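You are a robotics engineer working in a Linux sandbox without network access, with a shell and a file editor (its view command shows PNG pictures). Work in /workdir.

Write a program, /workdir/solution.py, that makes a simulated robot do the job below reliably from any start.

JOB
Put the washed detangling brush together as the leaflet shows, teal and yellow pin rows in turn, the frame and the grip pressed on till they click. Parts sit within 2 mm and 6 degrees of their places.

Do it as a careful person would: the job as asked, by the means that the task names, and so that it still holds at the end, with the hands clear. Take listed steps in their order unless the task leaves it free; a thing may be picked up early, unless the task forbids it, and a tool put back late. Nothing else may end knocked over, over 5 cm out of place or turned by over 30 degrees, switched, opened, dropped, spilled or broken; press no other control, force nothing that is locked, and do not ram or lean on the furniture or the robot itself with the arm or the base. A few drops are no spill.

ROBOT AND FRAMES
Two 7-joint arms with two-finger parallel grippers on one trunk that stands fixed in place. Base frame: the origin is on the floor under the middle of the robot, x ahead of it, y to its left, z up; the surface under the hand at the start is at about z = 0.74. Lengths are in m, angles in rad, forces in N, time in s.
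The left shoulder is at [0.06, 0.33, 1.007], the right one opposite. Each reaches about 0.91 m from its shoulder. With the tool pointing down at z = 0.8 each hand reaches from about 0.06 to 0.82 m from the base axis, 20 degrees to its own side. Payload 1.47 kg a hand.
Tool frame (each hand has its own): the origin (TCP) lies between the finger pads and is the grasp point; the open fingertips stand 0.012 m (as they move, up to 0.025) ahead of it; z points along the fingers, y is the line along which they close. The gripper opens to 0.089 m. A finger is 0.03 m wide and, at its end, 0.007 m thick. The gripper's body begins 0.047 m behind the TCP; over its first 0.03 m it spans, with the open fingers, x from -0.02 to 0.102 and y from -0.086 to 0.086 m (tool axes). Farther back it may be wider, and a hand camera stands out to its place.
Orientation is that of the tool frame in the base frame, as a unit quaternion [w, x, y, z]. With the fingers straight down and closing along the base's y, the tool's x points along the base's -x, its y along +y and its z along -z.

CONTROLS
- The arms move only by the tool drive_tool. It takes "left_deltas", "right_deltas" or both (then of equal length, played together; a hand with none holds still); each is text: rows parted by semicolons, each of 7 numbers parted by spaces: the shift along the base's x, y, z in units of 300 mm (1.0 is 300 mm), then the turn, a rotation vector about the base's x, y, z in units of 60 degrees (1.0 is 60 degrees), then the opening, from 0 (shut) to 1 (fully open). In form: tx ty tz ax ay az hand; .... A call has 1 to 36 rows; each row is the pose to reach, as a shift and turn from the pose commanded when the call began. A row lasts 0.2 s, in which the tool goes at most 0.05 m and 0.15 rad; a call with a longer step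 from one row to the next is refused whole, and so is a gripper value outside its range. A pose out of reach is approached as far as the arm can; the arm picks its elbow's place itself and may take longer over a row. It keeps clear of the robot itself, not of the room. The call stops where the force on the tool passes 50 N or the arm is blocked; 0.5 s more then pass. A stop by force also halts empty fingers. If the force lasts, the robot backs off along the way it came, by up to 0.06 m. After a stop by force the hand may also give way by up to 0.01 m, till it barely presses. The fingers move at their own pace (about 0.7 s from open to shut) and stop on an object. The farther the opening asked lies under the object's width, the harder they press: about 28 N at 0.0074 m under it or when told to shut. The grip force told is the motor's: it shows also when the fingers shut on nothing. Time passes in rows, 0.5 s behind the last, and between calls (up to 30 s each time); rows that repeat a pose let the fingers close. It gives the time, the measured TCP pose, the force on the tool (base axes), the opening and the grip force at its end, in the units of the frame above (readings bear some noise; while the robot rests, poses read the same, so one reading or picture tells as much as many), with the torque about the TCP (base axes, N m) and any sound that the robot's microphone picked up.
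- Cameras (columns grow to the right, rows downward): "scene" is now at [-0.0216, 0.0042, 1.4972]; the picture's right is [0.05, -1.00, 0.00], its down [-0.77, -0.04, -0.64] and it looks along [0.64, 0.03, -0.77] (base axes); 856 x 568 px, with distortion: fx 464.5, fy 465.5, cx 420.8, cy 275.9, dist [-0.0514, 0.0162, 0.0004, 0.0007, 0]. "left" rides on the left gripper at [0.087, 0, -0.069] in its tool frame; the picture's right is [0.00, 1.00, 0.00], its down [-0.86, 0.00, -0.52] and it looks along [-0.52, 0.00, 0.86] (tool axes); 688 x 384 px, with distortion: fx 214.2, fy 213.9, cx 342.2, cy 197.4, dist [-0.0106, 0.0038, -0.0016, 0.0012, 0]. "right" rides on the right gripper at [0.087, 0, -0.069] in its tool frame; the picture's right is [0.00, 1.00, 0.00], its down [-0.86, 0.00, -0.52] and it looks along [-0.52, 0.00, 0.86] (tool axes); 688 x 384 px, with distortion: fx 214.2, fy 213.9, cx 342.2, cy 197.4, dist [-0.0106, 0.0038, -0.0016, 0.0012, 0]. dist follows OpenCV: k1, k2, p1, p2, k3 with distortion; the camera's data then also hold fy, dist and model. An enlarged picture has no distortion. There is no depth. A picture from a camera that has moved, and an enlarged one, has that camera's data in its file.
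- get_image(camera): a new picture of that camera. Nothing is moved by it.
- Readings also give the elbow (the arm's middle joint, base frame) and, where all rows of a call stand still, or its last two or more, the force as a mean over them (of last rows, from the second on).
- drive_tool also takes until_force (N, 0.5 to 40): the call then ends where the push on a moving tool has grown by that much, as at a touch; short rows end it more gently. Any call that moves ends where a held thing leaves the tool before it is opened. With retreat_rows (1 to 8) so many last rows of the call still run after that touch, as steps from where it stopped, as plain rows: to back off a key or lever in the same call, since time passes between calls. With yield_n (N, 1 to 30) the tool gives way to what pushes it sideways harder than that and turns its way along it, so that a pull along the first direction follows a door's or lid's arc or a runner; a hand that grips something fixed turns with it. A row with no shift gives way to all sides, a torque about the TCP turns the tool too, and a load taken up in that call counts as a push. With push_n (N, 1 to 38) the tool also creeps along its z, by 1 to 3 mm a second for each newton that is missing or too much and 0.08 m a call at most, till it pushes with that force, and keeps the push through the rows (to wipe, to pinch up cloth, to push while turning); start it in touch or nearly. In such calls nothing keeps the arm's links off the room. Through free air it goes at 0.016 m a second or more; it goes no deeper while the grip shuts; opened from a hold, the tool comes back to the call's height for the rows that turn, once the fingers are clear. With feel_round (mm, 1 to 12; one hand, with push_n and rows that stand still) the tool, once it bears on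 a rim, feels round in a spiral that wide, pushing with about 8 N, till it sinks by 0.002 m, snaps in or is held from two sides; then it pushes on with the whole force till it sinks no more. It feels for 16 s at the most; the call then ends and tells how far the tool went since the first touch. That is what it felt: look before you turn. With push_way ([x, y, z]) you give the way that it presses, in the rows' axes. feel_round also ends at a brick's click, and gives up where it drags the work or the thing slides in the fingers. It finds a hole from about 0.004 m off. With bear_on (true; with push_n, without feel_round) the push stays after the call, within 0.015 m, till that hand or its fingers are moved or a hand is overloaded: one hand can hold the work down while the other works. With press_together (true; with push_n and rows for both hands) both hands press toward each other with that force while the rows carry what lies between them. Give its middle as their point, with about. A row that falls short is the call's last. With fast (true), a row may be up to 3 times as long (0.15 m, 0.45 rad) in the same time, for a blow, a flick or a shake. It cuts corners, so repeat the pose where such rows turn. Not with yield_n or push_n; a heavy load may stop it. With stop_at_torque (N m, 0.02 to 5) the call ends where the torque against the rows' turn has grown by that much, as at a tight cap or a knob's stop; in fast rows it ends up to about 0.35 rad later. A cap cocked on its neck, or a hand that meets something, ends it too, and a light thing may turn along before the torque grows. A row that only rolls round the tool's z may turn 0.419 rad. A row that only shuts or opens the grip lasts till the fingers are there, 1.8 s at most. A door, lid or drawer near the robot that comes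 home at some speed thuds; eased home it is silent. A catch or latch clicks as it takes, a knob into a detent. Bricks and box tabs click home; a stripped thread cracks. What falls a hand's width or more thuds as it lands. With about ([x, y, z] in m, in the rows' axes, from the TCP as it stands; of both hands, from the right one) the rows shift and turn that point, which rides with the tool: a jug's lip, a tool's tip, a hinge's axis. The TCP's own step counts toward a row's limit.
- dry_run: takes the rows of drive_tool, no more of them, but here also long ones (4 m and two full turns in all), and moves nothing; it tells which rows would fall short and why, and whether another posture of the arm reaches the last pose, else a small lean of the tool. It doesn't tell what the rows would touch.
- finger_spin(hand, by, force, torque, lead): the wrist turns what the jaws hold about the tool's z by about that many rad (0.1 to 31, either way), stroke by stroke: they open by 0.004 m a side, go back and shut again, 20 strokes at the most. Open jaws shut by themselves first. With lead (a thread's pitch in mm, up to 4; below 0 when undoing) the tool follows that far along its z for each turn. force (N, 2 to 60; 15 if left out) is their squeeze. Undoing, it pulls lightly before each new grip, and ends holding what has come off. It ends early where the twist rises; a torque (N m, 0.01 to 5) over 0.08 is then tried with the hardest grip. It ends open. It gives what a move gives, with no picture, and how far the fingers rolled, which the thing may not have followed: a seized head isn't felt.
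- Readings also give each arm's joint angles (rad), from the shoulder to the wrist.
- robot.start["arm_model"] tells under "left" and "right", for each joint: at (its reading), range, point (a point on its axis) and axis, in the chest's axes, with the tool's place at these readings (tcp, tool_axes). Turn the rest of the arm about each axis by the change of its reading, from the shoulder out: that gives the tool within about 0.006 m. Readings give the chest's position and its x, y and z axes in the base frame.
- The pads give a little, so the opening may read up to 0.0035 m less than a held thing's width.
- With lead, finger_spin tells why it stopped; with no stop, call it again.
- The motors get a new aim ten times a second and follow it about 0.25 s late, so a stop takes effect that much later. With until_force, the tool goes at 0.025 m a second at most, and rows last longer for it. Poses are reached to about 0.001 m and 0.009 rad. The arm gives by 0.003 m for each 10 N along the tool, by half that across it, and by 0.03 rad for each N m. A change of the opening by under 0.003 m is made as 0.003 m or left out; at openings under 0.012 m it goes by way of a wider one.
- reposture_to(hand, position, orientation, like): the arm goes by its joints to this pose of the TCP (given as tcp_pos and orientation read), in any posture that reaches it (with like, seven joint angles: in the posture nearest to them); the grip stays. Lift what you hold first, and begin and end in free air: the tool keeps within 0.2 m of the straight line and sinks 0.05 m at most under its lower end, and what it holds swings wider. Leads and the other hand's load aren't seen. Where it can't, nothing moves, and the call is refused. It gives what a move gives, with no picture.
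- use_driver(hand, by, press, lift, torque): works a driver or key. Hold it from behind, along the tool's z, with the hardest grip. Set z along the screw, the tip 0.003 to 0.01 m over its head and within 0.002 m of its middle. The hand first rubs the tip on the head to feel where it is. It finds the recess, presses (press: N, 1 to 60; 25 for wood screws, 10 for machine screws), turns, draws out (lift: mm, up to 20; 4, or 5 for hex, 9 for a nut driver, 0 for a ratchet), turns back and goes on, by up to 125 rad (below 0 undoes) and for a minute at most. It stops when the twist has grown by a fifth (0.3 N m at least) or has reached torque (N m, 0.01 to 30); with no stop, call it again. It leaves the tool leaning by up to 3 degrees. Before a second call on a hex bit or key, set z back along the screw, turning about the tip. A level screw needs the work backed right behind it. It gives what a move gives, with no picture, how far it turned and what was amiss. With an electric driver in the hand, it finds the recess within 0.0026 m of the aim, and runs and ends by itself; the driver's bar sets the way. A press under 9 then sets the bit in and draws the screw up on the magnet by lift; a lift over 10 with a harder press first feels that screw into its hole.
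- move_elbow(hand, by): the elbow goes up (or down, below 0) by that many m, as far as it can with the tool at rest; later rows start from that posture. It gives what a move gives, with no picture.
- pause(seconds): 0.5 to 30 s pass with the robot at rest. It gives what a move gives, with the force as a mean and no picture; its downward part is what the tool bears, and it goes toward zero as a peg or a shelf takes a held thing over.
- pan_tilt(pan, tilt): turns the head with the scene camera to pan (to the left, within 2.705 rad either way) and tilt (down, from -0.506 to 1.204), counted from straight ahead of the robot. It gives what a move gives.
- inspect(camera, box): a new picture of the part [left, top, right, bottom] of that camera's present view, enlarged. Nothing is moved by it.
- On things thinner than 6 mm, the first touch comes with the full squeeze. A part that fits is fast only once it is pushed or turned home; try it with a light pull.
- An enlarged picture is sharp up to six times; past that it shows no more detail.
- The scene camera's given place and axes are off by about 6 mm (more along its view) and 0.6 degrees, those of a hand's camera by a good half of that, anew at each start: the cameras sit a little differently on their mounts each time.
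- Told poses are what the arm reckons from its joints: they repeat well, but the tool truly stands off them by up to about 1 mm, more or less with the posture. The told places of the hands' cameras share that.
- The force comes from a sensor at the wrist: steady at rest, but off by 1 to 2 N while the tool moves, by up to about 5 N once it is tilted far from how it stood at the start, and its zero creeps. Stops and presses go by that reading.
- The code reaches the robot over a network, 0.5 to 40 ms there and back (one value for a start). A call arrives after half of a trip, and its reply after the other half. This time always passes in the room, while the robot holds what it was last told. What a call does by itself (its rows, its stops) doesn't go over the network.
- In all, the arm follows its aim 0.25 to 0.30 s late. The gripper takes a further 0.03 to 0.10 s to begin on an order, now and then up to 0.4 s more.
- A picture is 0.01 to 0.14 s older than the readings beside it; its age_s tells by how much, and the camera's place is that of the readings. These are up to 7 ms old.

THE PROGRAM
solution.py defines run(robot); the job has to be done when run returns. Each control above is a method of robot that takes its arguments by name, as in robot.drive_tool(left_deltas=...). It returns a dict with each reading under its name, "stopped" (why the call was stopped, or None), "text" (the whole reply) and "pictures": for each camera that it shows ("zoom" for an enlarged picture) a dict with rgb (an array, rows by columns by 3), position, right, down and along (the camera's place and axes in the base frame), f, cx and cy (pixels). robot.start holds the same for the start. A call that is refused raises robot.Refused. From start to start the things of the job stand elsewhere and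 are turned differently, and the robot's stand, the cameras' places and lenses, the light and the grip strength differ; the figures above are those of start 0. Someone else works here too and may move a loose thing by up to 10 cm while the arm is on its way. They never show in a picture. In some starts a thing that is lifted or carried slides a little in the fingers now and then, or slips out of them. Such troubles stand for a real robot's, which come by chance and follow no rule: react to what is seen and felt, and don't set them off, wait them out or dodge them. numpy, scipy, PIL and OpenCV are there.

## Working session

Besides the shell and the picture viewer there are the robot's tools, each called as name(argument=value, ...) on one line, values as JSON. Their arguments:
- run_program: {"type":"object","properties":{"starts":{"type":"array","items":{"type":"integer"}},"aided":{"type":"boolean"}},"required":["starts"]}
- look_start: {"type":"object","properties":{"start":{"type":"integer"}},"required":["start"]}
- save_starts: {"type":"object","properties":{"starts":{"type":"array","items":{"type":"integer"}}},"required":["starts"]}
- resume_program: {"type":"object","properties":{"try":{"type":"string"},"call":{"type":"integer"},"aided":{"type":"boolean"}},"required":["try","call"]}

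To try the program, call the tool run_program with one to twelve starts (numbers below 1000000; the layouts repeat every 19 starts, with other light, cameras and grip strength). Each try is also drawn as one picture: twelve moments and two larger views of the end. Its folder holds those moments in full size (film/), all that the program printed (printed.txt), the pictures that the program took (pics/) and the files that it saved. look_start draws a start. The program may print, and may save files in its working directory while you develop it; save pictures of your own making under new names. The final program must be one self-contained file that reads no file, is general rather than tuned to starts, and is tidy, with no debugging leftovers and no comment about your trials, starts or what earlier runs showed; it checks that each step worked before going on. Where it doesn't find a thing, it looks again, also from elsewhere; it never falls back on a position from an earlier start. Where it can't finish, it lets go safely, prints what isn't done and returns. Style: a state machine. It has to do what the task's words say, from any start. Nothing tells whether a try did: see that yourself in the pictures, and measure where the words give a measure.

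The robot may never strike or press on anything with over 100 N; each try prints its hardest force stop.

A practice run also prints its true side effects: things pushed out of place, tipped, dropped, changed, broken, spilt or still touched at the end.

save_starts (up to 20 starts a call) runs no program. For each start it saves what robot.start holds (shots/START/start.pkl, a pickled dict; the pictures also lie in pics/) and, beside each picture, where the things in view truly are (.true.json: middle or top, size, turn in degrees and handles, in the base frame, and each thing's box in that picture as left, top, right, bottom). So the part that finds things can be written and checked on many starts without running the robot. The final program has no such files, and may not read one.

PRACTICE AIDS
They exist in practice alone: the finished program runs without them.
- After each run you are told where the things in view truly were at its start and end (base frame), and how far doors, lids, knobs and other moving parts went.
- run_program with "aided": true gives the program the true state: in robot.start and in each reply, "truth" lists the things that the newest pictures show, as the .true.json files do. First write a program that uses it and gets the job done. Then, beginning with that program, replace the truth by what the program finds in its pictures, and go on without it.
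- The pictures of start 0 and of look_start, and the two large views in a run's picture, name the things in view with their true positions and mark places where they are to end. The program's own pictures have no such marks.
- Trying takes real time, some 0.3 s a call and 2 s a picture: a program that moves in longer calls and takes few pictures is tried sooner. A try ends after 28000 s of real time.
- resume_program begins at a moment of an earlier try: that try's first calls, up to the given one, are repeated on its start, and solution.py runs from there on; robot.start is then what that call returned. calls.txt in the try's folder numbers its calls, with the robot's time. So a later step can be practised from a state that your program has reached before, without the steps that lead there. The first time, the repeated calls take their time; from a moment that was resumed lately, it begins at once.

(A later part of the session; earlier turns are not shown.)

```bash
cd /workdir && ls && wc -l src/*.py && cat build.sh
```

```text
bak
base.py
build.sh
col.py
devlib.py
e1.py
e2.py
e3.py
ed.py
ex1.py
ex2.py
ex3.py
geo1.py
geo2.py
geo3.py
geo4.py
geo5.py
lay.py
lg.sh
mont.py
pics
runs
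shots
solution.py
src
start0
summ.py
t1.py
t10.py
t11.py
t2.py
t3.py
t4.py
t5.py
t6.py
t7.py
t8.py
t9.py
top.py
vis0.py
  275 src/a_shapes.py
  514 src/b_vision.py
  285 src/c_hand.py
  566 src/d_job.py
  164 src/z_dev.py
 1804 total
#!/bin/sh
cd /workdir
cat src/a_shapes.py src/b_vision.py src/c_hand.py src/d_job.py > solution.py
if [ "$1" = dev ]; then
  python3 - <<'PY'
import re,os
job=open('src/d_job.py').read(); names=re.findall(r"    def (\w+)\(self\):", job[job.index("# ---- states"):])
dev=open("src/z_dev.py").read().replace("STATE_NAMES",repr(names)).replace("ONLY_LIST",repr(os.environ.get("ONLY","").split())).replace("DROP_LIST",repr(os.environ.get("DROP","").split()))
open('solution.py','a').write(dev)
PY
fi
python3 -c "import solution" && wc -l solution.py
```

```bash
cd /workdir && cat src/a_shapes.py
```

```text
"""Puts the detangling brush together as its leaflet shows.

The back is carried to a free place that both arms reach; then follow the pad,
the teal rows, the yellow rows, the frame and the grip. Each part is measured by
fitting an edge model to hand-camera pictures: where it lies, in the fingers
above its place, and once more when it has been let go.
"""
from contextlib import suppress
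from itertools import product

import cv2
import numpy as np
from scipy.optimize import least_squares
from scipy.spatial.transform import Rotation

MM = 0.001
DEG = np.pi / 180
TABLE = 0.74
BOARD = TABLE + 8 * MM
UP = np.array([0.0, 0.0, 1.0])
inverse = np.linalg.inv
length = np.linalg.norm


# ---------------------------------------------------------------- poses (4 x 4)

def unit(v):
    return v / np.maximum(length(v, axis=-1, keepdims=True), 1e-12)


def shift(x=0.0, y=0.0, z=0.0):
    pose = np.eye(4)
    pose[:3, 3] = x, y, z
    return pose


def turn(x=0.0, y=0.0, z=0.0):
    """The pose that turns by the given rotation vector."""
    pose = np.eye(4)
    pose[:3, :3] = cv2.Rodrigues(np.array([x, y, z], float))[0]
    return pose


def motion(six):
    return shift(*six[:3]) @ turn(*six[3:])


def six_of(pose):
    """Shift and rotation vector of a pose."""
    return np.r_[pose[:3, 3], Rotation.from_matrix(pose[:3, :3]).as_rotvec()]


def apply(pose, points):
    return np.asarray(points) @ pose[:3, :3].T + pose[:3, 3]


def wrap(angle):
    return (angle + np.pi) % (2 * np.pi) - np.pi


def heading(pose):
    return np.arctan2(pose[1, 0], pose[0, 0])


def lean(pose):
    """The angle between a pose's z and the z of the frame it is given in."""
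    return np.arccos(np.clip(pose[2, 2], -1, 1))


def apart(pose, other):
    """The distance between two poses, with each degree counted as 0.7 mm."""
    six = six_of(inverse(pose) @ other)
    return length(six[:3]) + 0.04 * length(six[3:])


def levelled(pose):
    return shift(*pose[:3, 3]) @ turn(z=heading(pose))


HALF_TURN = turn(z=np.pi)
DOWN = turn(y=np.pi)


# ---------------------------------------------------------------- shapes

def ring(size_x, size_y, z, radius=0.0, at=(0, 0), facets=4):
    """A (rounded) rectangle at height z, anticlockwise, in mm."""
    arc = np.arange(facets + 1) / facets if radius else [0]
    points = [(sx * (size_x / 2 - radius) + radius * np.cos(np.pi / 2 * (k + a)),
               sy * (size_y / 2 - radius) + radius * np.sin(np.pi / 2 * (k + a)), z)
              for k, (sx, sy) in enumerate([(1, 1), (-1, 1), (-1, -1), (1, -1)]) for a in arc]
    return np.array(points) + [*at, 0]


def disc(diameter, z, x):
    a = np.arange(6) * np.pi / 3
    return np.c_[x + diameter / 2 * np.cos(a), diameter / 2 * np.sin(a), np.full(6, z)]


def spread_over(triangles, count):
    """So many points spread evenly over the triangles, and the normals there."""
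    a, b, c = triangles.transpose(1, 0, 2)
    normals, k = np.cross(b - a, c - a), np.arange(count) + 0.5
    areas = np.cumsum(length(normals, axis=1))
    i = np.searchsorted(areas, k / count * areas[-1])
    out, side = np.sqrt(k * 0.7549 % 1)[:, None], (k * 0.5698 % 1)[:, None]
    return a[i] + out * (b - a)[i] + out * side * (c - b)[i], unit(normals)[i]


class Shape:
    """Points on a part's edges and on its skin, triangles that hide things, and convex lumps for its outline."""

    def __init__(self):
        self.edges, self.triangles, self.lumps = [], [], []

    def wall(self, rings, before=None, after=None, smooth=False):
        """The wall through the rings; before and after are the normals of the faces at its ends."""
        rings = [r * MM for r in rings]
        normals = []
        for a, b in zip(rings, rings[1:]):
            a2, b2 = np.roll(a, -1, 0), np.roll(b, -1, 0)
            n = unit(np.cross(a2 - b, b2 - a))
            normals.append(n)
            self.triangles += [*np.stack([a, a2, b2], 1), *np.stack([a, b2, b], 1)]
            self.edges += [(*edge, smooth) for edge in zip(a, b, np.roll(n, 1, 0), n)]
        ends = [None if n is None else np.tile(n, (len(rings[0]), 1)) for n in (before, after)]
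        for r, n1, n2 in zip(rings, [ends[0]] + normals, normals + [ends[1]]):
            if n1 is not None and n2 is not None:
                self.edges += [(*edge, False) for edge in zip(r, np.roll(r, -1, 0), n1, n2)]

    def face(self, outline):
        self.triangles += [outline[[0, i, i + 1]] * MM for i in range(1, len(outline) - 1)]

    def lump(self, rings, before=-UP, after=UP, hollow=False, smooth=False):
        self.wall(rings, before, after, smooth)
        self.lumps.append(np.vstack(rings) * MM)
        if not hollow:
            self.face(rings[0][::-1])
            self.face(rings[-1])

    def finish(self, spacing):
        self.triangles = np.array(self.triangles)
        a, b, n1, n2, smooth = map(np.array, zip(*self.edges))
        counts = np.floor(length(b - a, axis=1) / (spacing * MM) + 0.2).astype(int)
        i = np.repeat(np.arange(len(a)), counts)
        along = np.concatenate([(np.arange(c) + 0.5) / c for c in counts if c])
        self.points = a[i] + (b - a)[i] * along[:, None]
        self.directions, self.normals = unit(b - a)[i], (n1[i], n2[i])
        self.sharp = ((n1 * n2).sum(1) < 0.85)[i] & ~smooth[i]
        self.skin, self.skin_normals = spread_over(self.triangles, 500)
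        self.vertices = np.vstack(self.lumps)
        self.middle = (self.vertices.min(0) + self.vertices.max(0)) / 2
        self.size = np.ptp(self.vertices, axis=0)
        return self


SLOT_PITCH = 13
RECESS_X = 113.4


def back_shape():
    s = Shape()
    s.lump([ring(111, 59, 0, 8), ring(112, 60, 15, 8)], hollow=True)
    s.wall([ring(101.4, 51.4, 15), ring(99, 49, 13.8), ring(99, 49, 8)], UP, UP)
    handle = np.array([(56, -16, 0), (155, -11.5, 0), (163.4, -7, 0), (163.4, 7, 0), (155, 11.5, 0), (56, 16, 0)])
    s.lump([handle - np.sign(handle) * (0, 0.5, 0), handle + 14.9 * UP], hollow=True)
    at = (RECESS_X, 0)
    s.wall([ring(72.4, 16.4, 14.9, at=at), ring(70, 14, 13.7, at=at), ring(70, 14, 8, at=at)], UP)
    for k in (-1, 1):
        s.face(ring(102, 4.3, 15, at=(0, k * 27.85)))
        s.face(ring(5.3, 50, 15, at=(k * 53.35, 0)))
        s.face(ring(100, 3.3, 14.9, at=(106, k * 9.85)))
    s.face(ring(21, 29, 14.9, at=(66.5, 0)))
    s.face(ring(10, 17, 14.9, at=(154.6, 0)))
    return s.finish(2.0)


def pad_shape():
    s = Shape()
    s.lump([ring(95.4, 45.4, 0), ring(98, 48, 1.3), ring(98, 48, 11)], hollow=True)
    for k in range(-3, 4):
        at = (k * SLOT_PITCH, 0)
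        s.wall([ring(7.6, 44.7, 11, at=at), ring(5.6, 42.7, 10, at=at), ring(5.6, 42.7, 3, at=at)], UP)
    for k in range(8):
        s.face(ring(5.4, 48, 11, at=((k - 3.5) * SLOT_PITCH, 0)))
    for k in (-1, 1):
        s.face(ring(98, 1.65, 11, at=(0, k * 23.17)))
    return s.finish(2.0)


def row_shape(height):
    s = Shape()
    s.lump([ring(42, 5, 0), ring(42, 5, 8)])
    for at in ((-15.8, 0), (15.8, 0)):
        s.lump([ring(2.6, 4.5, 8, at=at), ring(2.6, 4.5, height - 1.7, at=at), ring(2.2, 2.5, height, at=at)], None)
    for x in 5.2 * np.arange(-2, 3):
        s.lump([disc(3.0, 8, x), disc(2.15, height - 3.2, x)], None, None, smooth=True)
        s.lump([disc(2.8, height - 3.1, x), disc(2.8, height - 0.7, x)], None, smooth=True)
    return s.finish(1.0)


def frame_shape():
    s = Shape()
    s.lump([ring(112, 60, 0, 8), ring(112, 60, 9, 8)], hollow=True)
    s.wall([ring(92.4, 37.7, 9), ring(92.4, 37.7, 5)], UP, -UP)
    for k in (-1, 1):
        s.face(ring(98, 11.1, 9, at=(0, k * 24.4)))
        s.face(ring(9.8, 48, 9, at=(k * 51.1, 0)))
    return s.finish(2.0)


def grip_shape():
    s = Shape()
    s.lump([ring(69, 10.8, 0), ring(69, 13.5, 1.35), ring(69, 13.5, 8)], after=None)
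    s.lump([ring(69, 13.5, 8, 3.6, facets=2), ring(69, 13.5, 13, 3.6, facets=2),
            ring(63.1, 7.6, 16, 2.8, facets=2)], before=None)
    return s.finish(1.0)


def tip_reach(gap):
    """How far the fingertips stand ahead of the TCP at an opening."""
    return np.sqrt(0.055 ** 2 - (gap / 2 - 0.009) ** 2) - 0.030


def fingers_shape(gap):
    """Both fingers with their links, in the tool frame; a narrow gap is too dark to see into."""
    s = Shape()
    tip, inner = tip_reach(gap) / MM, gap / 2 / MM
    for k in (-1, 1):
        for wide, near, far, top, end in ((31, 0, 8, 45, 0), (28, 6, 16, 50, 11), (28, 8, 34, 70, 34)):
            at = (0, k * (inner + (near + far) / 2))
            s.lump([ring(wide, far - near, tip - top, at=at), ring(wide, far - near, tip - end, at=at)])
    if gap < 0.01:
        s.lump([ring(28, 2 * inner + 2, tip - 45), ring(28, 2 * inner + 2, tip - 1)])
    return s.finish(10.0)


class Kind:
    """A kind of part. Its frame lies in the middle of its underside, with x along its length.

    side: the hand that takes it if it can; bite: how far (mm) the fingers reach down its sides;
    depth: how far (mm) it sinks into its place; grasp_x: how far (mm) from its middle it is taken;
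    rolls: the turns (degrees) about its length at which it may rest.
    """

    def __init__(self, name, shape, colour, side, bite, depth=0.0, grasp_x=0.0, rolls=(0,)):
        self.name, self.shape, self.colour, self.side, self.rolls = name, shape, colour, side, rolls
        self.bite, self.depth, self.grasp_x = bite * MM, depth * MM, grasp_x * MM
        self.height = shape.size[2]

    def middle(self, pose):
        return apply(pose, self.shape.middle)

    def corners(self, pose, margin=0.0):
        signs = np.array([(x, y, z) for x in (-1, 1) for y in (-1, 1) for z in (-1, 1)])
        return apply(pose, self.shape.middle + signs * (self.shape.size / 2 + margin))

    def resting(self, attitude, yaw, xy, support):
        """The pose of this part lying on a level support, with its middle at xy."""
        pose = turn(z=yaw) @ attitude @ shift(*-self.shape.middle)
        return shift(*xy, support - self.corners(pose)[:, 2].min()) @ pose

    def turned_over(self, pose):
        return pose @ shift(*self.shape.middle) @ turn(x=np.pi) @ shift(*-self.shape.middle)


LEFT, RIGHT = 1, -1
BACK = Kind("brush back", back_shape(), "purple", LEFT, 10, grasp_x=-26)
PAD = Kind("slotted pad", pad_shape(), None, LEFT, 5.5, 7)
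TEAL_ROW = Kind("teal pin row", row_shape(31), "teal", RIGHT, 12, 8, grasp_x=8, rolls=(0, 90))
YELLOW_ROW = Kind("yellow pin row", row_shape(24), "yellow", RIGHT, 7.8, 8, grasp_x=8, rolls=(0, 90))
FRAME = Kind("frame", frame_shape(), None, LEFT, 7, 4)
GRIP = Kind("handle grip", grip_shape(), "teal", LEFT, 8, 7, rolls=(0, 90, 180))
ROWS = (TEAL_ROW, YELLOW_ROW)
SMALL = (*ROWS, GRIP)
```

```bash
cd /workdir && cat src/b_vision.py
```

```text
# ---------------------------------------------------------------- pictures

def disc_kernel(radius):
    size = 2 * max(1, int(round(radius))) + 1
    return cv2.getStructuringElement(cv2.MORPH_ELLIPSE, (size, size))


def camera_pose(picture):
    u, _, v = np.linalg.svd(np.array([picture["right"], picture["down"], picture["along"]]).T)
    pose = shift(*picture["position"])
    pose[:3, :3] = u @ v
    return pose


def box_around(picture, pose, points):
    """The part of a camera's view that holds the points."""
    local = apply(inverse(pose), points)
    u = local[:, :2] / np.maximum(local[:, 2:], 0.02) * picture["f"] + [picture["cx"], picture["cy"]]
    size = np.array(picture["rgb"].shape[1::-1])
    low = np.clip(u.min(0) - 2, 0, size - 40)
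    high = np.clip(u.max(0) + 2, low + 40, size)
    return [int(v) for v in (*low, *high)]


GREY = (0.0, 0.11, -0.1)


def is_neutral(tones):
    """Tones are the logarithms of green, of red over green and of blue over green."""
    return (np.abs(tones - GREY)[..., 1:] < 0.2).all(-1)


def grown(strong, weak):
    """A colour's mask with the paler parts that touch it, as under glare."""
    _, labels = cv2.connectedComponents((strong | weak).view(np.uint8))
    return np.isin(labels, np.unique(labels[strong]))


class View:
    """An enlarged picture, with zoom pixels to the mm. Things in it are pairs of a shape and its pose."""

    def __init__(self, picture, correction=np.eye(4), fingers=()):
        self.told = camera_pose(picture)
        self.pose = self.told @ correction
        self.to_camera = inverse(self.pose)
        self.f, self.centre = picture["f"], np.array([picture["cx"], picture["cy"]])
        self.fingers = list(fingers)
        self.image = cv2.GaussianBlur(picture["rgb"].astype(np.float32), (0, 0), 0.8)
        self.size = np.array(self.image.shape[1::-1])
        red, green, blue = np.log(self.image + 4).transpose(2, 0, 1)
        red, blue, lit = red - green, blue - green, self.image.max(2) > 22
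        self.tones = np.stack([green, red, blue], -1)
        neutral = is_neutral(self.tones) & (green > np.median(green))
        _, grey_red, grey_blue = np.median(self.tones[neutral], 0) if neutral.mean() > 0.02 else GREY
        self.zoom = self.scale(self.point(self.size / 2, BOARD)) * MM
        stride = max(4, int(2.2 * self.zoom))
        coarse = np.clip(self.tones[::stride, ::stride] * 60 + 128, 0, 255).astype(np.uint8)
        self.around = (cv2.resize(cv2.medianBlur(coarse, 21), tuple(self.size)) - 128.0) / 60
        self.masks = {"purple": grown(lit & (blue > 0.2) & (red > 0.15), (blue > grey_blue + 0.13) & (red > grey_red)),
                      "teal": grown(lit & (red < -0.3) & (blue > -0.5), lit & (red < grey_red - 0.25)),
                      "yellow": grown(lit & (blue < -1.05), lit & (blue < np.minimum(2.2 * self.around[..., 2], -0.4) - 0.2))}
        self.gates = {name: cv2.dilate(mask.astype(np.float32), disc_kernel(2)) for name, mask in self.masks.items()}

    def project(self, local):
        return local[..., :2] / np.maximum(local[..., 2:], 0.01) * self.f + self.centre

    def pixels(self, points):
        return self.project(apply(self.to_camera, points))

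    def point(self, pixel, z):
        ray = self.pose[:3, :3] @ np.r_[(pixel - self.centre) / self.f, 1]
        return self.pose[:3, 3] + ray * (z - self.pose[2, 3]) / min(ray[2], -0.05)

    def moved_along_sight(self, point, rise):
        """The shift that changes a point's height but not its place in the picture."""
        return shift(*self.point(self.pixels(point), point[2] + rise) - point)

    def scale(self, point):
        """Pixels to the metre at a point."""
        return self.f / max(apply(self.to_camera, point)[2], 0.03)

    def paint(self, things, origin=(0, 0), size=None):
        """The outlines of things, as a mask of the picture or of a window in it."""
        canvas = np.zeros(tuple((self.size if size is None else size)[::-1]), np.uint8)
        for shape, pose in things:
            local = self.to_camera @ pose
            for lump in shape.lumps:
                u = np.clip(self.project(apply(local, lump)) - origin, -9000, 9000)
                cv2.fillConvexPoly(canvas, cv2.convexHull((u * 16).astype(np.int32)), 1, shift=4)
        return canvas.view(bool)

    def hidden(self, local, things):
        """Which of the points (camera frame) lie behind one of the things."""
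        result = np.zeros(len(local), bool)
        nearer = local * (1 - 0.4 * MM / length(local, axis=1))[:, None]
        for shape, pose in things:
            a, b, c = apply(self.to_camera @ pose, shape.triangles).transpose(1, 0, 2)
            normal = np.cross(b - a, c - a)
            offset = (normal * a).sum(1)
            a, b, c, normal, offset = (v[offset < 0] for v in (a, b, c, normal, offset))
            behind = nearer @ normal.T < offset
            for p, q in ((a, b), (b, c), (c, a)):
                behind &= nearer @ np.cross(p, q).T <= 0
            result |= behind.any(1)
        return result

    def edge_points(self, shape, pose, others):
        """The numbers of those edge points of a shape that the picture should show."""
        to_camera = self.to_camera @ pose
        local = apply(to_camera, shape.points)
        first, second = (((n @ to_camera[:3, :3].T) * unit(local)).sum(1) < -0.02 for n in shape.normals)
        u = self.project(local)
        inside = (u > 4).all(1) & (u < self.size - 5).all(1)
        shown = np.flatnonzero(inside & ((first != second) | (first & second & shape.sharp)))
        return shown[~self.hidden(local[shown], [(shape, pose), *others, *self.fingers])]

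    def steps_across(self, u, normals, span, colour):
        """Places and strengths of the changes in colour along short lines through the pixels u."""
        across, along = np.arange(-span - 2.0, span + 3), np.arange(-2.0, 3)
        line = u[:, None] + across[None, :, None] * normals[:, None]
        grid = line[:, :, None] + along[:, None] * (normals @ [[0, 1], [-1, 0]])[:, None, None]
        grid = grid.reshape(len(u), -1, 2).astype(np.float32)
        colours = cv2.remap(self.image, grid, None, cv2.INTER_LINEAR, borderMode=cv2.BORDER_REPLICATE)
        colours = colours.reshape(len(u), len(across), len(along), 3).mean(2)
        slope = length(colours[:, 2:] - colours[:, :-2], axis=2)
        before, here, after = slope[:, :-2], slope[:, 1:-1], slope[:, 2:]
        peak = (here > before) & (here >= after)
        places = across[2:-2] + peak * 0.5 * (before - after) / np.minimum(before - 2 * here + after, -1e-6)
        noise = 3 * np.percentile(slope, 25) + 0.5
        strength = peak * np.maximum(here - noise, 0)
        strength = strength / (strength + noise)
        if colour:
            strength *= cv2.remap(self.gates[colour], line[:, 2:-2].astype(np.float32), None, cv2.INTER_LINEAR)
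        return places, strength

    def evidence(self, kind, pose, others, width):
        """What the picture shows within about so many mm of a part's edges, if enough of them are in view.

        For each edge point: how it moves with the part, and the steps in colour near it; and the width in pixels.
        """
        shape, to_camera = kind.shape, self.to_camera @ pose
        shown = self.edge_points(shape, pose, others)
        if len(shown) < 25:
            return None
        local = apply(to_camera, shape.points[shown])
        u = self.project(local)
        ahead = self.project(local + 1e-4 * shape.directions[shown] @ to_camera[:3, :3].T)
        normals = unit(ahead - u) @ [[0, 1], [-1, 0]]
        sigma = max(0.7, width * MM * self.scale(kind.middle(pose)))
        pull = np.c_[normals * self.f, -(normals * (u - self.centre)).sum(1)] / local[:, 2:] @ to_camera[:3, :3]
        jacobian = np.c_[pull, np.cross(shape.points[shown] - shape.middle, pull)]
        return jacobian, *self.steps_across(u, normals, int(3 * sigma) + 4, kind.colour), sigma


class Sighting:
    """A part fitted to a view. support: the share of its edges found; cover: of its outline in its colour."""

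    def __init__(self, view, kind, pose, support=0.0, cover=0.0):
        self.view, self.kind, self.pose, self.support, self.cover = view, kind, pose, support, cover

    @property
    def score(self):
        return self.support * self.cover

    @property
    def likely(self):
        return self.good or (self.kind.colour is not None and self.support > 0.25 and self.cover > 0.75)

    @property
    def good(self):
        return self.support > (0.45 if self.kind.colour else 0.5) and self.cover > 0.5


class Slack:
    """How far a part may be from a guess: in mm along and across an axis, in degrees about it and off it."""

    def __init__(self, along, across, about, off, axis=UP):
        self.along, self.across, self.about, self.off, self.axis = along, across, about, off, axis

    def spread(self, pose):
        """The same, for the part's own three shifts and three turns."""
        share = (self.axis @ pose[:3, :3]) ** 2
        return np.r_[MM * (self.along * share + self.across * (1 - share)),
                     DEG * (self.about * share + self.off * (1 - share))]


def fit(views, kind, guess, slack, others=(), blur=2.0, start=np.zeros(6)):
    """Fits a part's edges to a view or to several. others may hide it; blur: how far (mm) they are sought at first."""
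    views, spread, to_middle = np.atleast_1d(views), slack.spread(guess), shift(*kind.shape.middle)
    offset, found = start, []
    pose = guess @ to_middle @ motion(offset) @ inverse(to_middle)
    for width in [w for w in (4, 3, 2, 1.4, 1.0, 0.7, 0.5, 0.35, 0.25, 0.18) if w <= blur]:
        evidence = [view.evidence(kind, pose, others, width) for view in views]
        if None in evidence:
            return Sighting(views[0], kind, guess)
        step = np.zeros(6)
        for _ in range(10):
            matrix, vector, found = np.diag(spread ** -2), -offset / spread ** 2, []
            for jacobian, places, strength, sigma in evidence:
                weights = strength * np.exp(-0.5 * ((places - (jacobian @ step)[:, None]) / sigma) ** 2)
                total = weights.sum(1)
                aims = (weights * places).sum(1) / np.maximum(total, 1e-9)
                trust = total / (total + 0.15) / sigma ** 2 * min(1.0, 12 / width / len(total))
                matrix, vector = matrix + jacobian.T @ (jacobian * trust[:, None]), vector + jacobian.T @ (trust * aims)
                found.append(np.minimum(total / 0.3, 1).mean())
            step = np.linalg.solve(matrix, vector)
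        offset = offset + step
        pose = guess @ to_middle @ motion(offset) @ inverse(to_middle)
    cover = np.mean([colour_cover(view, kind, pose, others) for view in views])
    return Sighting(views[0], kind, pose, np.mean(found), cover)


def colour_cover(view, kind, pose, others):
    """The share of what should show of a coloured part that has its colour."""
    if not kind.colour:
        return 1.0
    to_camera = view.to_camera @ pose
    local = apply(to_camera, kind.shape.skin)
    facing = -((kind.shape.skin_normals @ to_camera[:3, :3].T) * unit(local)).sum(1)
    u = view.project(local).round().astype(int)
    shown = np.flatnonzero((facing > 0.1) & (u >= 0).all(1) & (u < view.size).all(1))
    shown = shown[~view.hidden(local[shown], [(kind.shape, pose), *others, *view.fingers])]
    if len(shown) < 10:
        return 0.0
    return np.average(view.gates[kind.colour][u[shown, 1], u[shown, 0]], weights=facing[shown])


def best_of(sightings):
    return max(sightings, key=lambda s: s.score)


def measure(view, kind, guess, slack, others=()):
    """The best of several fits that start from different sides of the guess."""
    spread = slack.spread(guess)
    loose = np.flatnonzero(spread > np.repeat([1.6 * MM, 3.5 * DEG], 3))
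    starts = [np.zeros(6)] + [k * spread * np.eye(6)[i] for i in loose for k in (-1, 1)]
    best = best_of([fit(view, kind, guess, slack, others, 0.7)]
                   + [fit(view, kind, guess, slack, others, 2.0, start) for start in starts])
    if kind is PAD:
        slot_off = best_of(fit(view, kind, best.pose @ shift(k * SLOT_PITCH * MM), slack, others, 1.0) for k in (-1, 1))
        if slot_off.score > best.score + 0.02:
            return slot_off
    return best


# ---------------------------------------------------------------- finding parts

def blobs(view, mask, join):
    """The separate patches of a mask, as arrays of pixels."""
    joined = cv2.dilate(mask.astype(np.uint8), disc_kernel(join))
    count, labels = cv2.connectedComponents(joined)
    patches = [np.argwhere(mask & (labels == i))[:, ::-1] for i in range(1, count)]
    return [patch for patch in patches if len(patch) > 5]


def covered(view, known):
    """The pixels in which no loose part is looked for: those of the fingers and of the known upper parts."""
    things = [thing for thing in known if thing[0] not in (BACK.shape, PAD.shape)]
    return cv2.dilate(view.paint([*things, *view.fingers]).view(np.uint8), disc_kernel(view.zoom)).view(bool)


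class Patch:
    """A patch of a part's colour, to be matched with the part's outline. carried: things on the part, in its frame."""

    def __init__(self, view, kind, pixels, blocked, carried):
        self.view, self.kind, self.carried = view, kind, carried
        self.support = TABLE if kind is BACK else BOARD
        self.place = view.point(pixels.mean(0), self.support + kind.height / 2)
        extent = length(kind.shape.size) * view.scale(self.place)
        self.plausible = 0.3 * extent < length(np.ptp(pixels, axis=0)) < 1.6 * extent
        self.low = low = np.maximum(pixels.mean(0) - 0.8 * extent, 0).astype(int)
        self.high = high = np.minimum(pixels.mean(0) + 0.8 * extent, view.size).astype(int)
        mask = np.zeros(blocked.shape, bool)
        mask[pixels[:, 1], pixels[:, 0]] = True
        window = np.s_[low[1]:high[1], low[0]:high[0]]
        self.mask, self.free, self.spread = mask[window], ~blocked[window], pixels.var(0).sum()

    def match(self, attitude, yaw, any_level):
        """How well the outline of the part turned like this can be laid over the patch, and the pose for that."""
        view, kind, size = self.view, self.kind, self.high - self.low
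        pose, overlap = kind.resting(attitude, yaw, self.place[:2], self.support), 0.0
        for _ in range(3 if any_level else 2):
            drawn = view.paint([(kind.shape, pose)], self.low, size) & self.free
            if self.carried:
                drawn &= ~view.paint([(shape, pose @ on) for shape, on in self.carried], self.low, size)
            m = cv2.moments(drawn.view(np.uint8), True)
            if m["m00"] < 5:
                break
            overlap = np.count_nonzero(drawn & self.mask) / np.count_nonzero(drawn | self.mask)
            middle = kind.middle(pose)
            seen_at = self.low + np.array([m["m10"], m["m01"]]) / m["m00"]
            way = view.point(view.pixels(self.place), middle[2]) - view.point(seen_at, middle[2])
            if any_level:
                too_large = np.sqrt((m["mu20"] + m["mu02"]) / m["m00"] / self.spread)
                way += (middle + way - view.pose[:3, 3]) * np.clip(too_large - 1, -0.15, 0.15)
            pose = shift(*way) @ pose
        return overlap, yaw, pose

    def poses(self, attitudes, any_level=False):
        """The poses that match best, the best first; none where the patch is nothing like the part."""
        options = []
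        for attitude in attitudes:
            rough = [self.match(attitude, yaw * DEG, any_level) for yaw in range(0, 360, 12)]
            _, yaw, _ = max(rough, key=lambda m: m[0])
            fine = [self.match(attitude, yaw + more * DEG, any_level) for more in range(-6, 7, 2)]
            options.append(max(fine, key=lambda m: m[0]))
        options.sort(key=lambda m: -m[0])
        return [pose for overlap, _, pose in options if options[0][0] > 0.4 and overlap > 0.8 * options[0][0]]


class Plan:
    """A view redrawn as seen from straight above; rows run along x, columns along y."""

    def __init__(self, view, low, high, z, cell):
        self.low, self.cell = np.array(low), cell
        x, y = np.meshgrid(*(np.arange(a, b, cell) for a, b in zip(low, high)), indexing="ij")
        self.places = np.stack([x, y], -1)
        self.grid = view.pixels(np.stack([x, y, np.full_like(x, z)], -1)).astype(np.float32)
        self.tones = cv2.remap(view.tones, self.grid, None, cv2.INTER_LINEAR, borderMode=cv2.BORDER_REPLICATE)
        self.seen = self.of(~view.paint(view.fingers))

    def of(self, mask):
        return cv2.remap(mask.view(np.uint8), self.grid, None, cv2.INTER_NEAREST).view(bool)

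    def cells(self, places):
        index = np.round((np.asarray(places)[..., :2] - self.low) / self.cell).astype(int)
        index = np.clip(index, 0, np.array(self.seen.shape) - 1)
        return index[..., 0], index[..., 1]

    def matches(self, features, template, apart):
        """The three best places (score, xy, yaw) of a template, a function of the part's own x and y in mm."""
        reach = int(0.07 / self.cell)
        x, y = np.mgrid[-reach:reach + 1, -reach:reach + 1] * self.cell / MM
        best, yaws = np.full(self.seen.shape, -1.0), np.zeros(self.seen.shape)
        for yaw in np.arange(0, 180, 4) * DEG:
            kernel = template(x * np.cos(yaw) + y * np.sin(yaw), y * np.cos(yaw) - x * np.sin(yaw)).astype(np.float32)
            kernel = np.where(kernel > 0, kernel / kernel[kernel > 0].sum(), kernel / -kernel[kernel < 0].sum())
            for feature in features:
                score = cv2.filter2D((feature * self.seen).astype(np.float32), -1, kernel)
                yaws[score > best] = yaw
                best = np.maximum(best, score)
        found = []
        for _ in range(3):
            i = np.unravel_index(best.argmax(), best.shape)
            found.append((best[i], self.places[i], yaws[i]))
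            best[length(self.places - self.places[i], axis=-1) < apart] = -1
        return found


def pad_template(x, y):
    slot = (np.abs(x - SLOT_PITCH * np.round(x / SLOT_PITCH)) < 3.1) & (np.abs(x) < 45) & (np.abs(y) < 21.5)
    return ((np.abs(x) < 49) & (np.abs(y) < 24)) - 2.0 * slot


def frame_template(x, y):
    outside, inside = np.maximum(np.abs(x) - 56, np.abs(y) - 30), np.maximum(np.abs(x) - 46, np.abs(y) - 19)
    return 2.0 * ((outside < 0) & (inside > 0)) - ((outside < 8) & (inside > -8))


def pattern_guesses(view, kind, low, high, cell, apart):
    """Poses of the pad, by its stripes, or of the frame, a grey ring on wood or on the lighter table."""
    support = BOARD if kind is PAD else BOARD + 7 * MM
    plan = Plan(view, low, high, support + kind.height, cell)
    light = plan.tones[..., 0]
    neutral = is_neutral(plan.tones)
    if kind is PAD:
        stripes = np.clip((light - cv2.GaussianBlur(light, (0, 0), 5 * MM / cell)) / 0.3, -0.5, 0.5)
        found = plan.matches([stripes], pad_template, apart)
    else:
        darker = cv2.morphologyEx(light, cv2.MORPH_CLOSE, disc_kernel(14 * MM / cell)) - light > 0.18
        found = plan.matches([neutral, neutral & darker], frame_template, apart)
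    return [(score, [kind.resting(np.eye(4), yaw, xy, support)]) for score, xy, yaw in found if score > 0.1]


def variants(view, kind, pose):
    """Other poses that a view may take for this one: turned over, at another level, or resting on an edge."""
    poses = [pose, kind.turned_over(pose)] if kind is GRIP else [pose]
    rises = (-6, 6) if kind is BACK else () if kind in ROWS else (-8, 10)
    levels = [view.moved_along_sight(kind.middle(pose), rise * MM) for rise in rises]
    poses += [level @ p for p in poses for level in levels]
    if not kind.colour:
        for tilt in ((9, 0), (-9, 0), (0, 8), (0, -8)):
            poses.append(pose @ shift(z=kind.height) @ turn(*np.multiply(tilt, DEG)) @ shift(z=-kind.height))
    return poses


def leaning(view, kind, pose):
    """Poses of a flat part that lies higher up and askew, where a view shows it about like this one."""
    tilts = [(0, 0), (20, 0), (-20, 0), (0, 16), (0, -16)]
    return [view.moved_along_sight(kind.middle(pose), rise * MM) @ pose @ shift(z=kind.height)
            @ turn(*np.multiply(tilt, DEG)) @ shift(z=-kind.height) for rise in (0, 12, 24) for tilt in tilts]


def spots(view, kind, known, low, high, cell):
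    """Places between low and high where a view may show a part of this kind, the likeliest first."""
    if kind.colour:
        _, red, blue = view.tones.transpose(2, 0, 1)
        _, red_around, blue_around = view.around.transpose(2, 0, 1)
        diluted = {"teal": (red < np.minimum(red_around - 0.22, 0.03)) & (blue > -0.6),
                   "yellow": blue < np.minimum(blue_around - 0.25, -0.7), "purple": False}[kind.colour]
        mask = (view.masks[kind.colour] | diluted) & (view.image.max(2) > 22) & ~covered(view, known)
        rated = []
        for patch in blobs(view, mask, 2):
            place = view.point(patch.mean(0), BOARD + kind.height / 2)
            outline = np.array([view.point(u, place[2])[:2] for u in cv2.convexHull(patch.astype(np.int32))[:, 0]])
            extent = max(cv2.minAreaRect(outline.astype(np.float32))[1]) / length(kind.shape.size)
            if 0.3 < extent < 1.8:
                rated.append((abs(np.log(extent)) + 2 * max(0, -kind.side * place[1]), place))
        places = [place for _, place in sorted(rated, key=lambda r: r[0])]
    else:
        places = [poses[0][:3, 3] for _, poses in pattern_guesses(view, kind, low, high, cell, 0.05)]
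    return [p for p in places if (p[:2] > low).all() and (p[:2] < high).all()]


def patches(view, kind, known, carried=()):
    """The patches of a part's colour that are about its size."""
    blocked = covered(view, known)
    join = view.zoom * (4 if kind is BACK else 2.5)
    found = [Patch(view, kind, pixels, blocked, carried) for pixels in blobs(view, view.masks[kind.colour] & ~blocked, join)]
    return [patch for patch in found if patch.plausible]


def detect(view, kind, near, known=(), carried=(), fallen=False):
    """All parts of a kind that a hand's view shows at rest. fallen: whether a flat one may lie askew on something."""
    if kind.colour:
        guesses = [patch.poses([turn(x=roll * DEG) for roll in kind.rolls]) for patch in patches(view, kind, known, carried)]
    else:
        guesses = [poses for _, poses in pattern_guesses(view, kind, near[:2] - 0.12, near[:2] + 0.12, 1.25 * MM, 0.008)]
    sightings = []
    for poses in filter(None, guesses):
        others = [*known, *[(shape, poses[0] @ on) for shape, on in carried]]
        level = [variant for pose in poses for variant in variants(view, kind, pose)]
        height = 0.3 if kind in ROWS else 3
        rough = best_of(fit(view, kind, pose, Slack(height / 2, 8, 6, 1), others) for pose in level)
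        best = measure(view, kind, rough.pose, Slack(height, 5, 3, 2), others)
        if fallen and not kind.colour and best.score < 0.7:
            rough = best_of(fit(view, kind, pose, Slack(6, 6, 8, 8), others, 3.0) for pose in leaning(view, kind, poses[0]))
            askew = measure(view, kind, rough.pose, Slack(3, 3, 3, 4), others)
            best = askew if askew.score > best.score + 0.06 else best
        sightings.append(best)
    sightings = sorted((s for s in sightings if s.likely), key=lambda s: -s.score)
    return sightings if kind in ROWS else sightings[:1]


def triangulate(view, second, kind, pose, known):
    """The pose, moved along the first view's line of sight to where the second view has the part's colour."""
    rises = np.arange(TABLE, TABLE + 0.06, 1 * MM) - kind.middle(pose)[2]
    poses = [view.moved_along_sight(kind.middle(pose), rise) @ pose for rise in rises]
    coloured = np.where(covered(second, known), 0.3, second.masks[kind.colour]).astype(np.float32)
    u = np.array([second.pixels(apply(p, kind.shape.points[::5])) for p in poses], np.float32)
    return poses[cv2.remap(cv2.GaussianBlur(coloured, (0, 0), 3), u, None, cv2.INTER_LINEAR).mean(1).argmax()]


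def examine(views, kind, near, known):
    """The small coloured part nearest to a place, however it lies, from two views."""
    attitudes = [turn(y=slope) @ turn(x=roll) for slope in np.arange(-72, 91, 18) * DEG
                 for roll in np.linspace(0, np.pi, 1 + 2 * round(5 * np.cos(slope)))]
    guesses = []
    for view, second in (views, views[::-1]):
        for patch in sorted(patches(view, kind, known), key=lambda patch: length((patch.place - near)[:2]))[:1]:
            guesses += [triangulate(view, second, kind, pose, known) for pose in patch.poses(attitudes, True)[:16]]
    if not guesses:
        return []
    rough = best_of(fit(views, kind, pose, Slack(3, 3, 10, 10), known, 3.0) for pose in guesses)
    poses = [rough.pose, kind.turned_over(rough.pose)] if kind is GRIP else [rough.pose]
    best = best_of(measure(views, kind, pose, Slack(1.5, 1.5, 5, 6), known) for pose in poses)
    return [best] if best.likely else []


def bumps(view, kind, pose):
    """Points round a part where a view shows the edges of other things, such as the rails on the boards."""
    middle, floor = kind.middle(pose), kind.corners(pose)[:, 2].min()
    plan = Plan(view, middle[:2] - 0.06, middle[:2] + 0.06, floor + 4 * MM, 1 * MM)
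    own = cv2.dilate(plan.of(view.paint([(kind.shape, pose)])).view(np.uint8), disc_kernel(3)).view(bool)
    edges = length(np.gradient(cv2.GaussianBlur(plan.tones[..., 0], (0, 0), 0.7)), axis=0) > 0.045
    places = plan.places[edges & plan.seen & ~own]
    return np.c_[places, np.full(len(places), floor + 3 * MM)]


class Survey:
    """What the head camera shows of the table: where parts may lie, free places, and how far back it is clear."""

    LOW, HIGH, CELL = (0.15, -0.6), (1.0, 0.85), 2 * MM

    def __init__(self, view):
        self.view = view
        self.plan = plan = Plan(view, self.LOW, self.HIGH, TABLE, self.CELL)
        light = cv2.GaussianBlur(plan.tones[..., 0], (0, 0), 1)
        marks = cv2.morphologyEx(light, cv2.MORPH_BLACKHAT, disc_kernel(4)) > 0.11
        neutral = is_neutral(cv2.GaussianBlur(plan.tones, (0, 0), 1)) & plan.seen
        bare = neutral & ~marks & (light > np.median(light[neutral]) - 0.8)
        self.clearance = cv2.distanceTransform(np.pad(bare, 1).view(np.uint8), cv2.DIST_L2, 5)[1:-1, 1:-1] * self.CELL
        wood = (plan.tones[..., 2] < np.median(plan.tones[..., 2][neutral]) - 0.25) & (plan.tones[..., 1] > 0)
        count, labels = cv2.connectedComponents(cv2.morphologyEx(wood.view(np.uint8), cv2.MORPH_OPEN, disc_kernel(5)))
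        patches = [plan.places[labels == i].astype(np.float32) for i in range(1, count)]
        boards = [p for p in patches if all(0.2 < side < 0.4 for side in cv2.minAreaRect(p)[1])]
        self.far = max((board[:, 0].max() for board in boards), default=0.85)

    def overreach(self, points):
        """How far any of the points reaches behind the parts boards, where the leaflet leans."""
        return max(0.0, (points[:, 0] - self.far - 0.2 * np.maximum(points[:, 2] - TABLE, 0)).max())

    def spots(self, kind, known):
        return spots(self.view, kind, known, self.LOW, (self.far + 0.03, self.HIGH[1]), self.CELL)

    def free_place(self, wish, offsets, room, avoid=()):
        """The place nearest the wish with bare table round each offset, clear of the points to avoid."""
        places = self.plan.places[::4, ::4].reshape(-1, 2)
        clear = np.min([self.clearance[self.plan.cells(places + offset)] for offset in offsets], axis=0)
        for point in avoid:
            clear = np.minimum(clear, length(places - point[:2], axis=1) - 0.04)
        return places[np.argmin(length(places - wish, axis=1) + 20 * np.maximum(room - clear, 0))]
```

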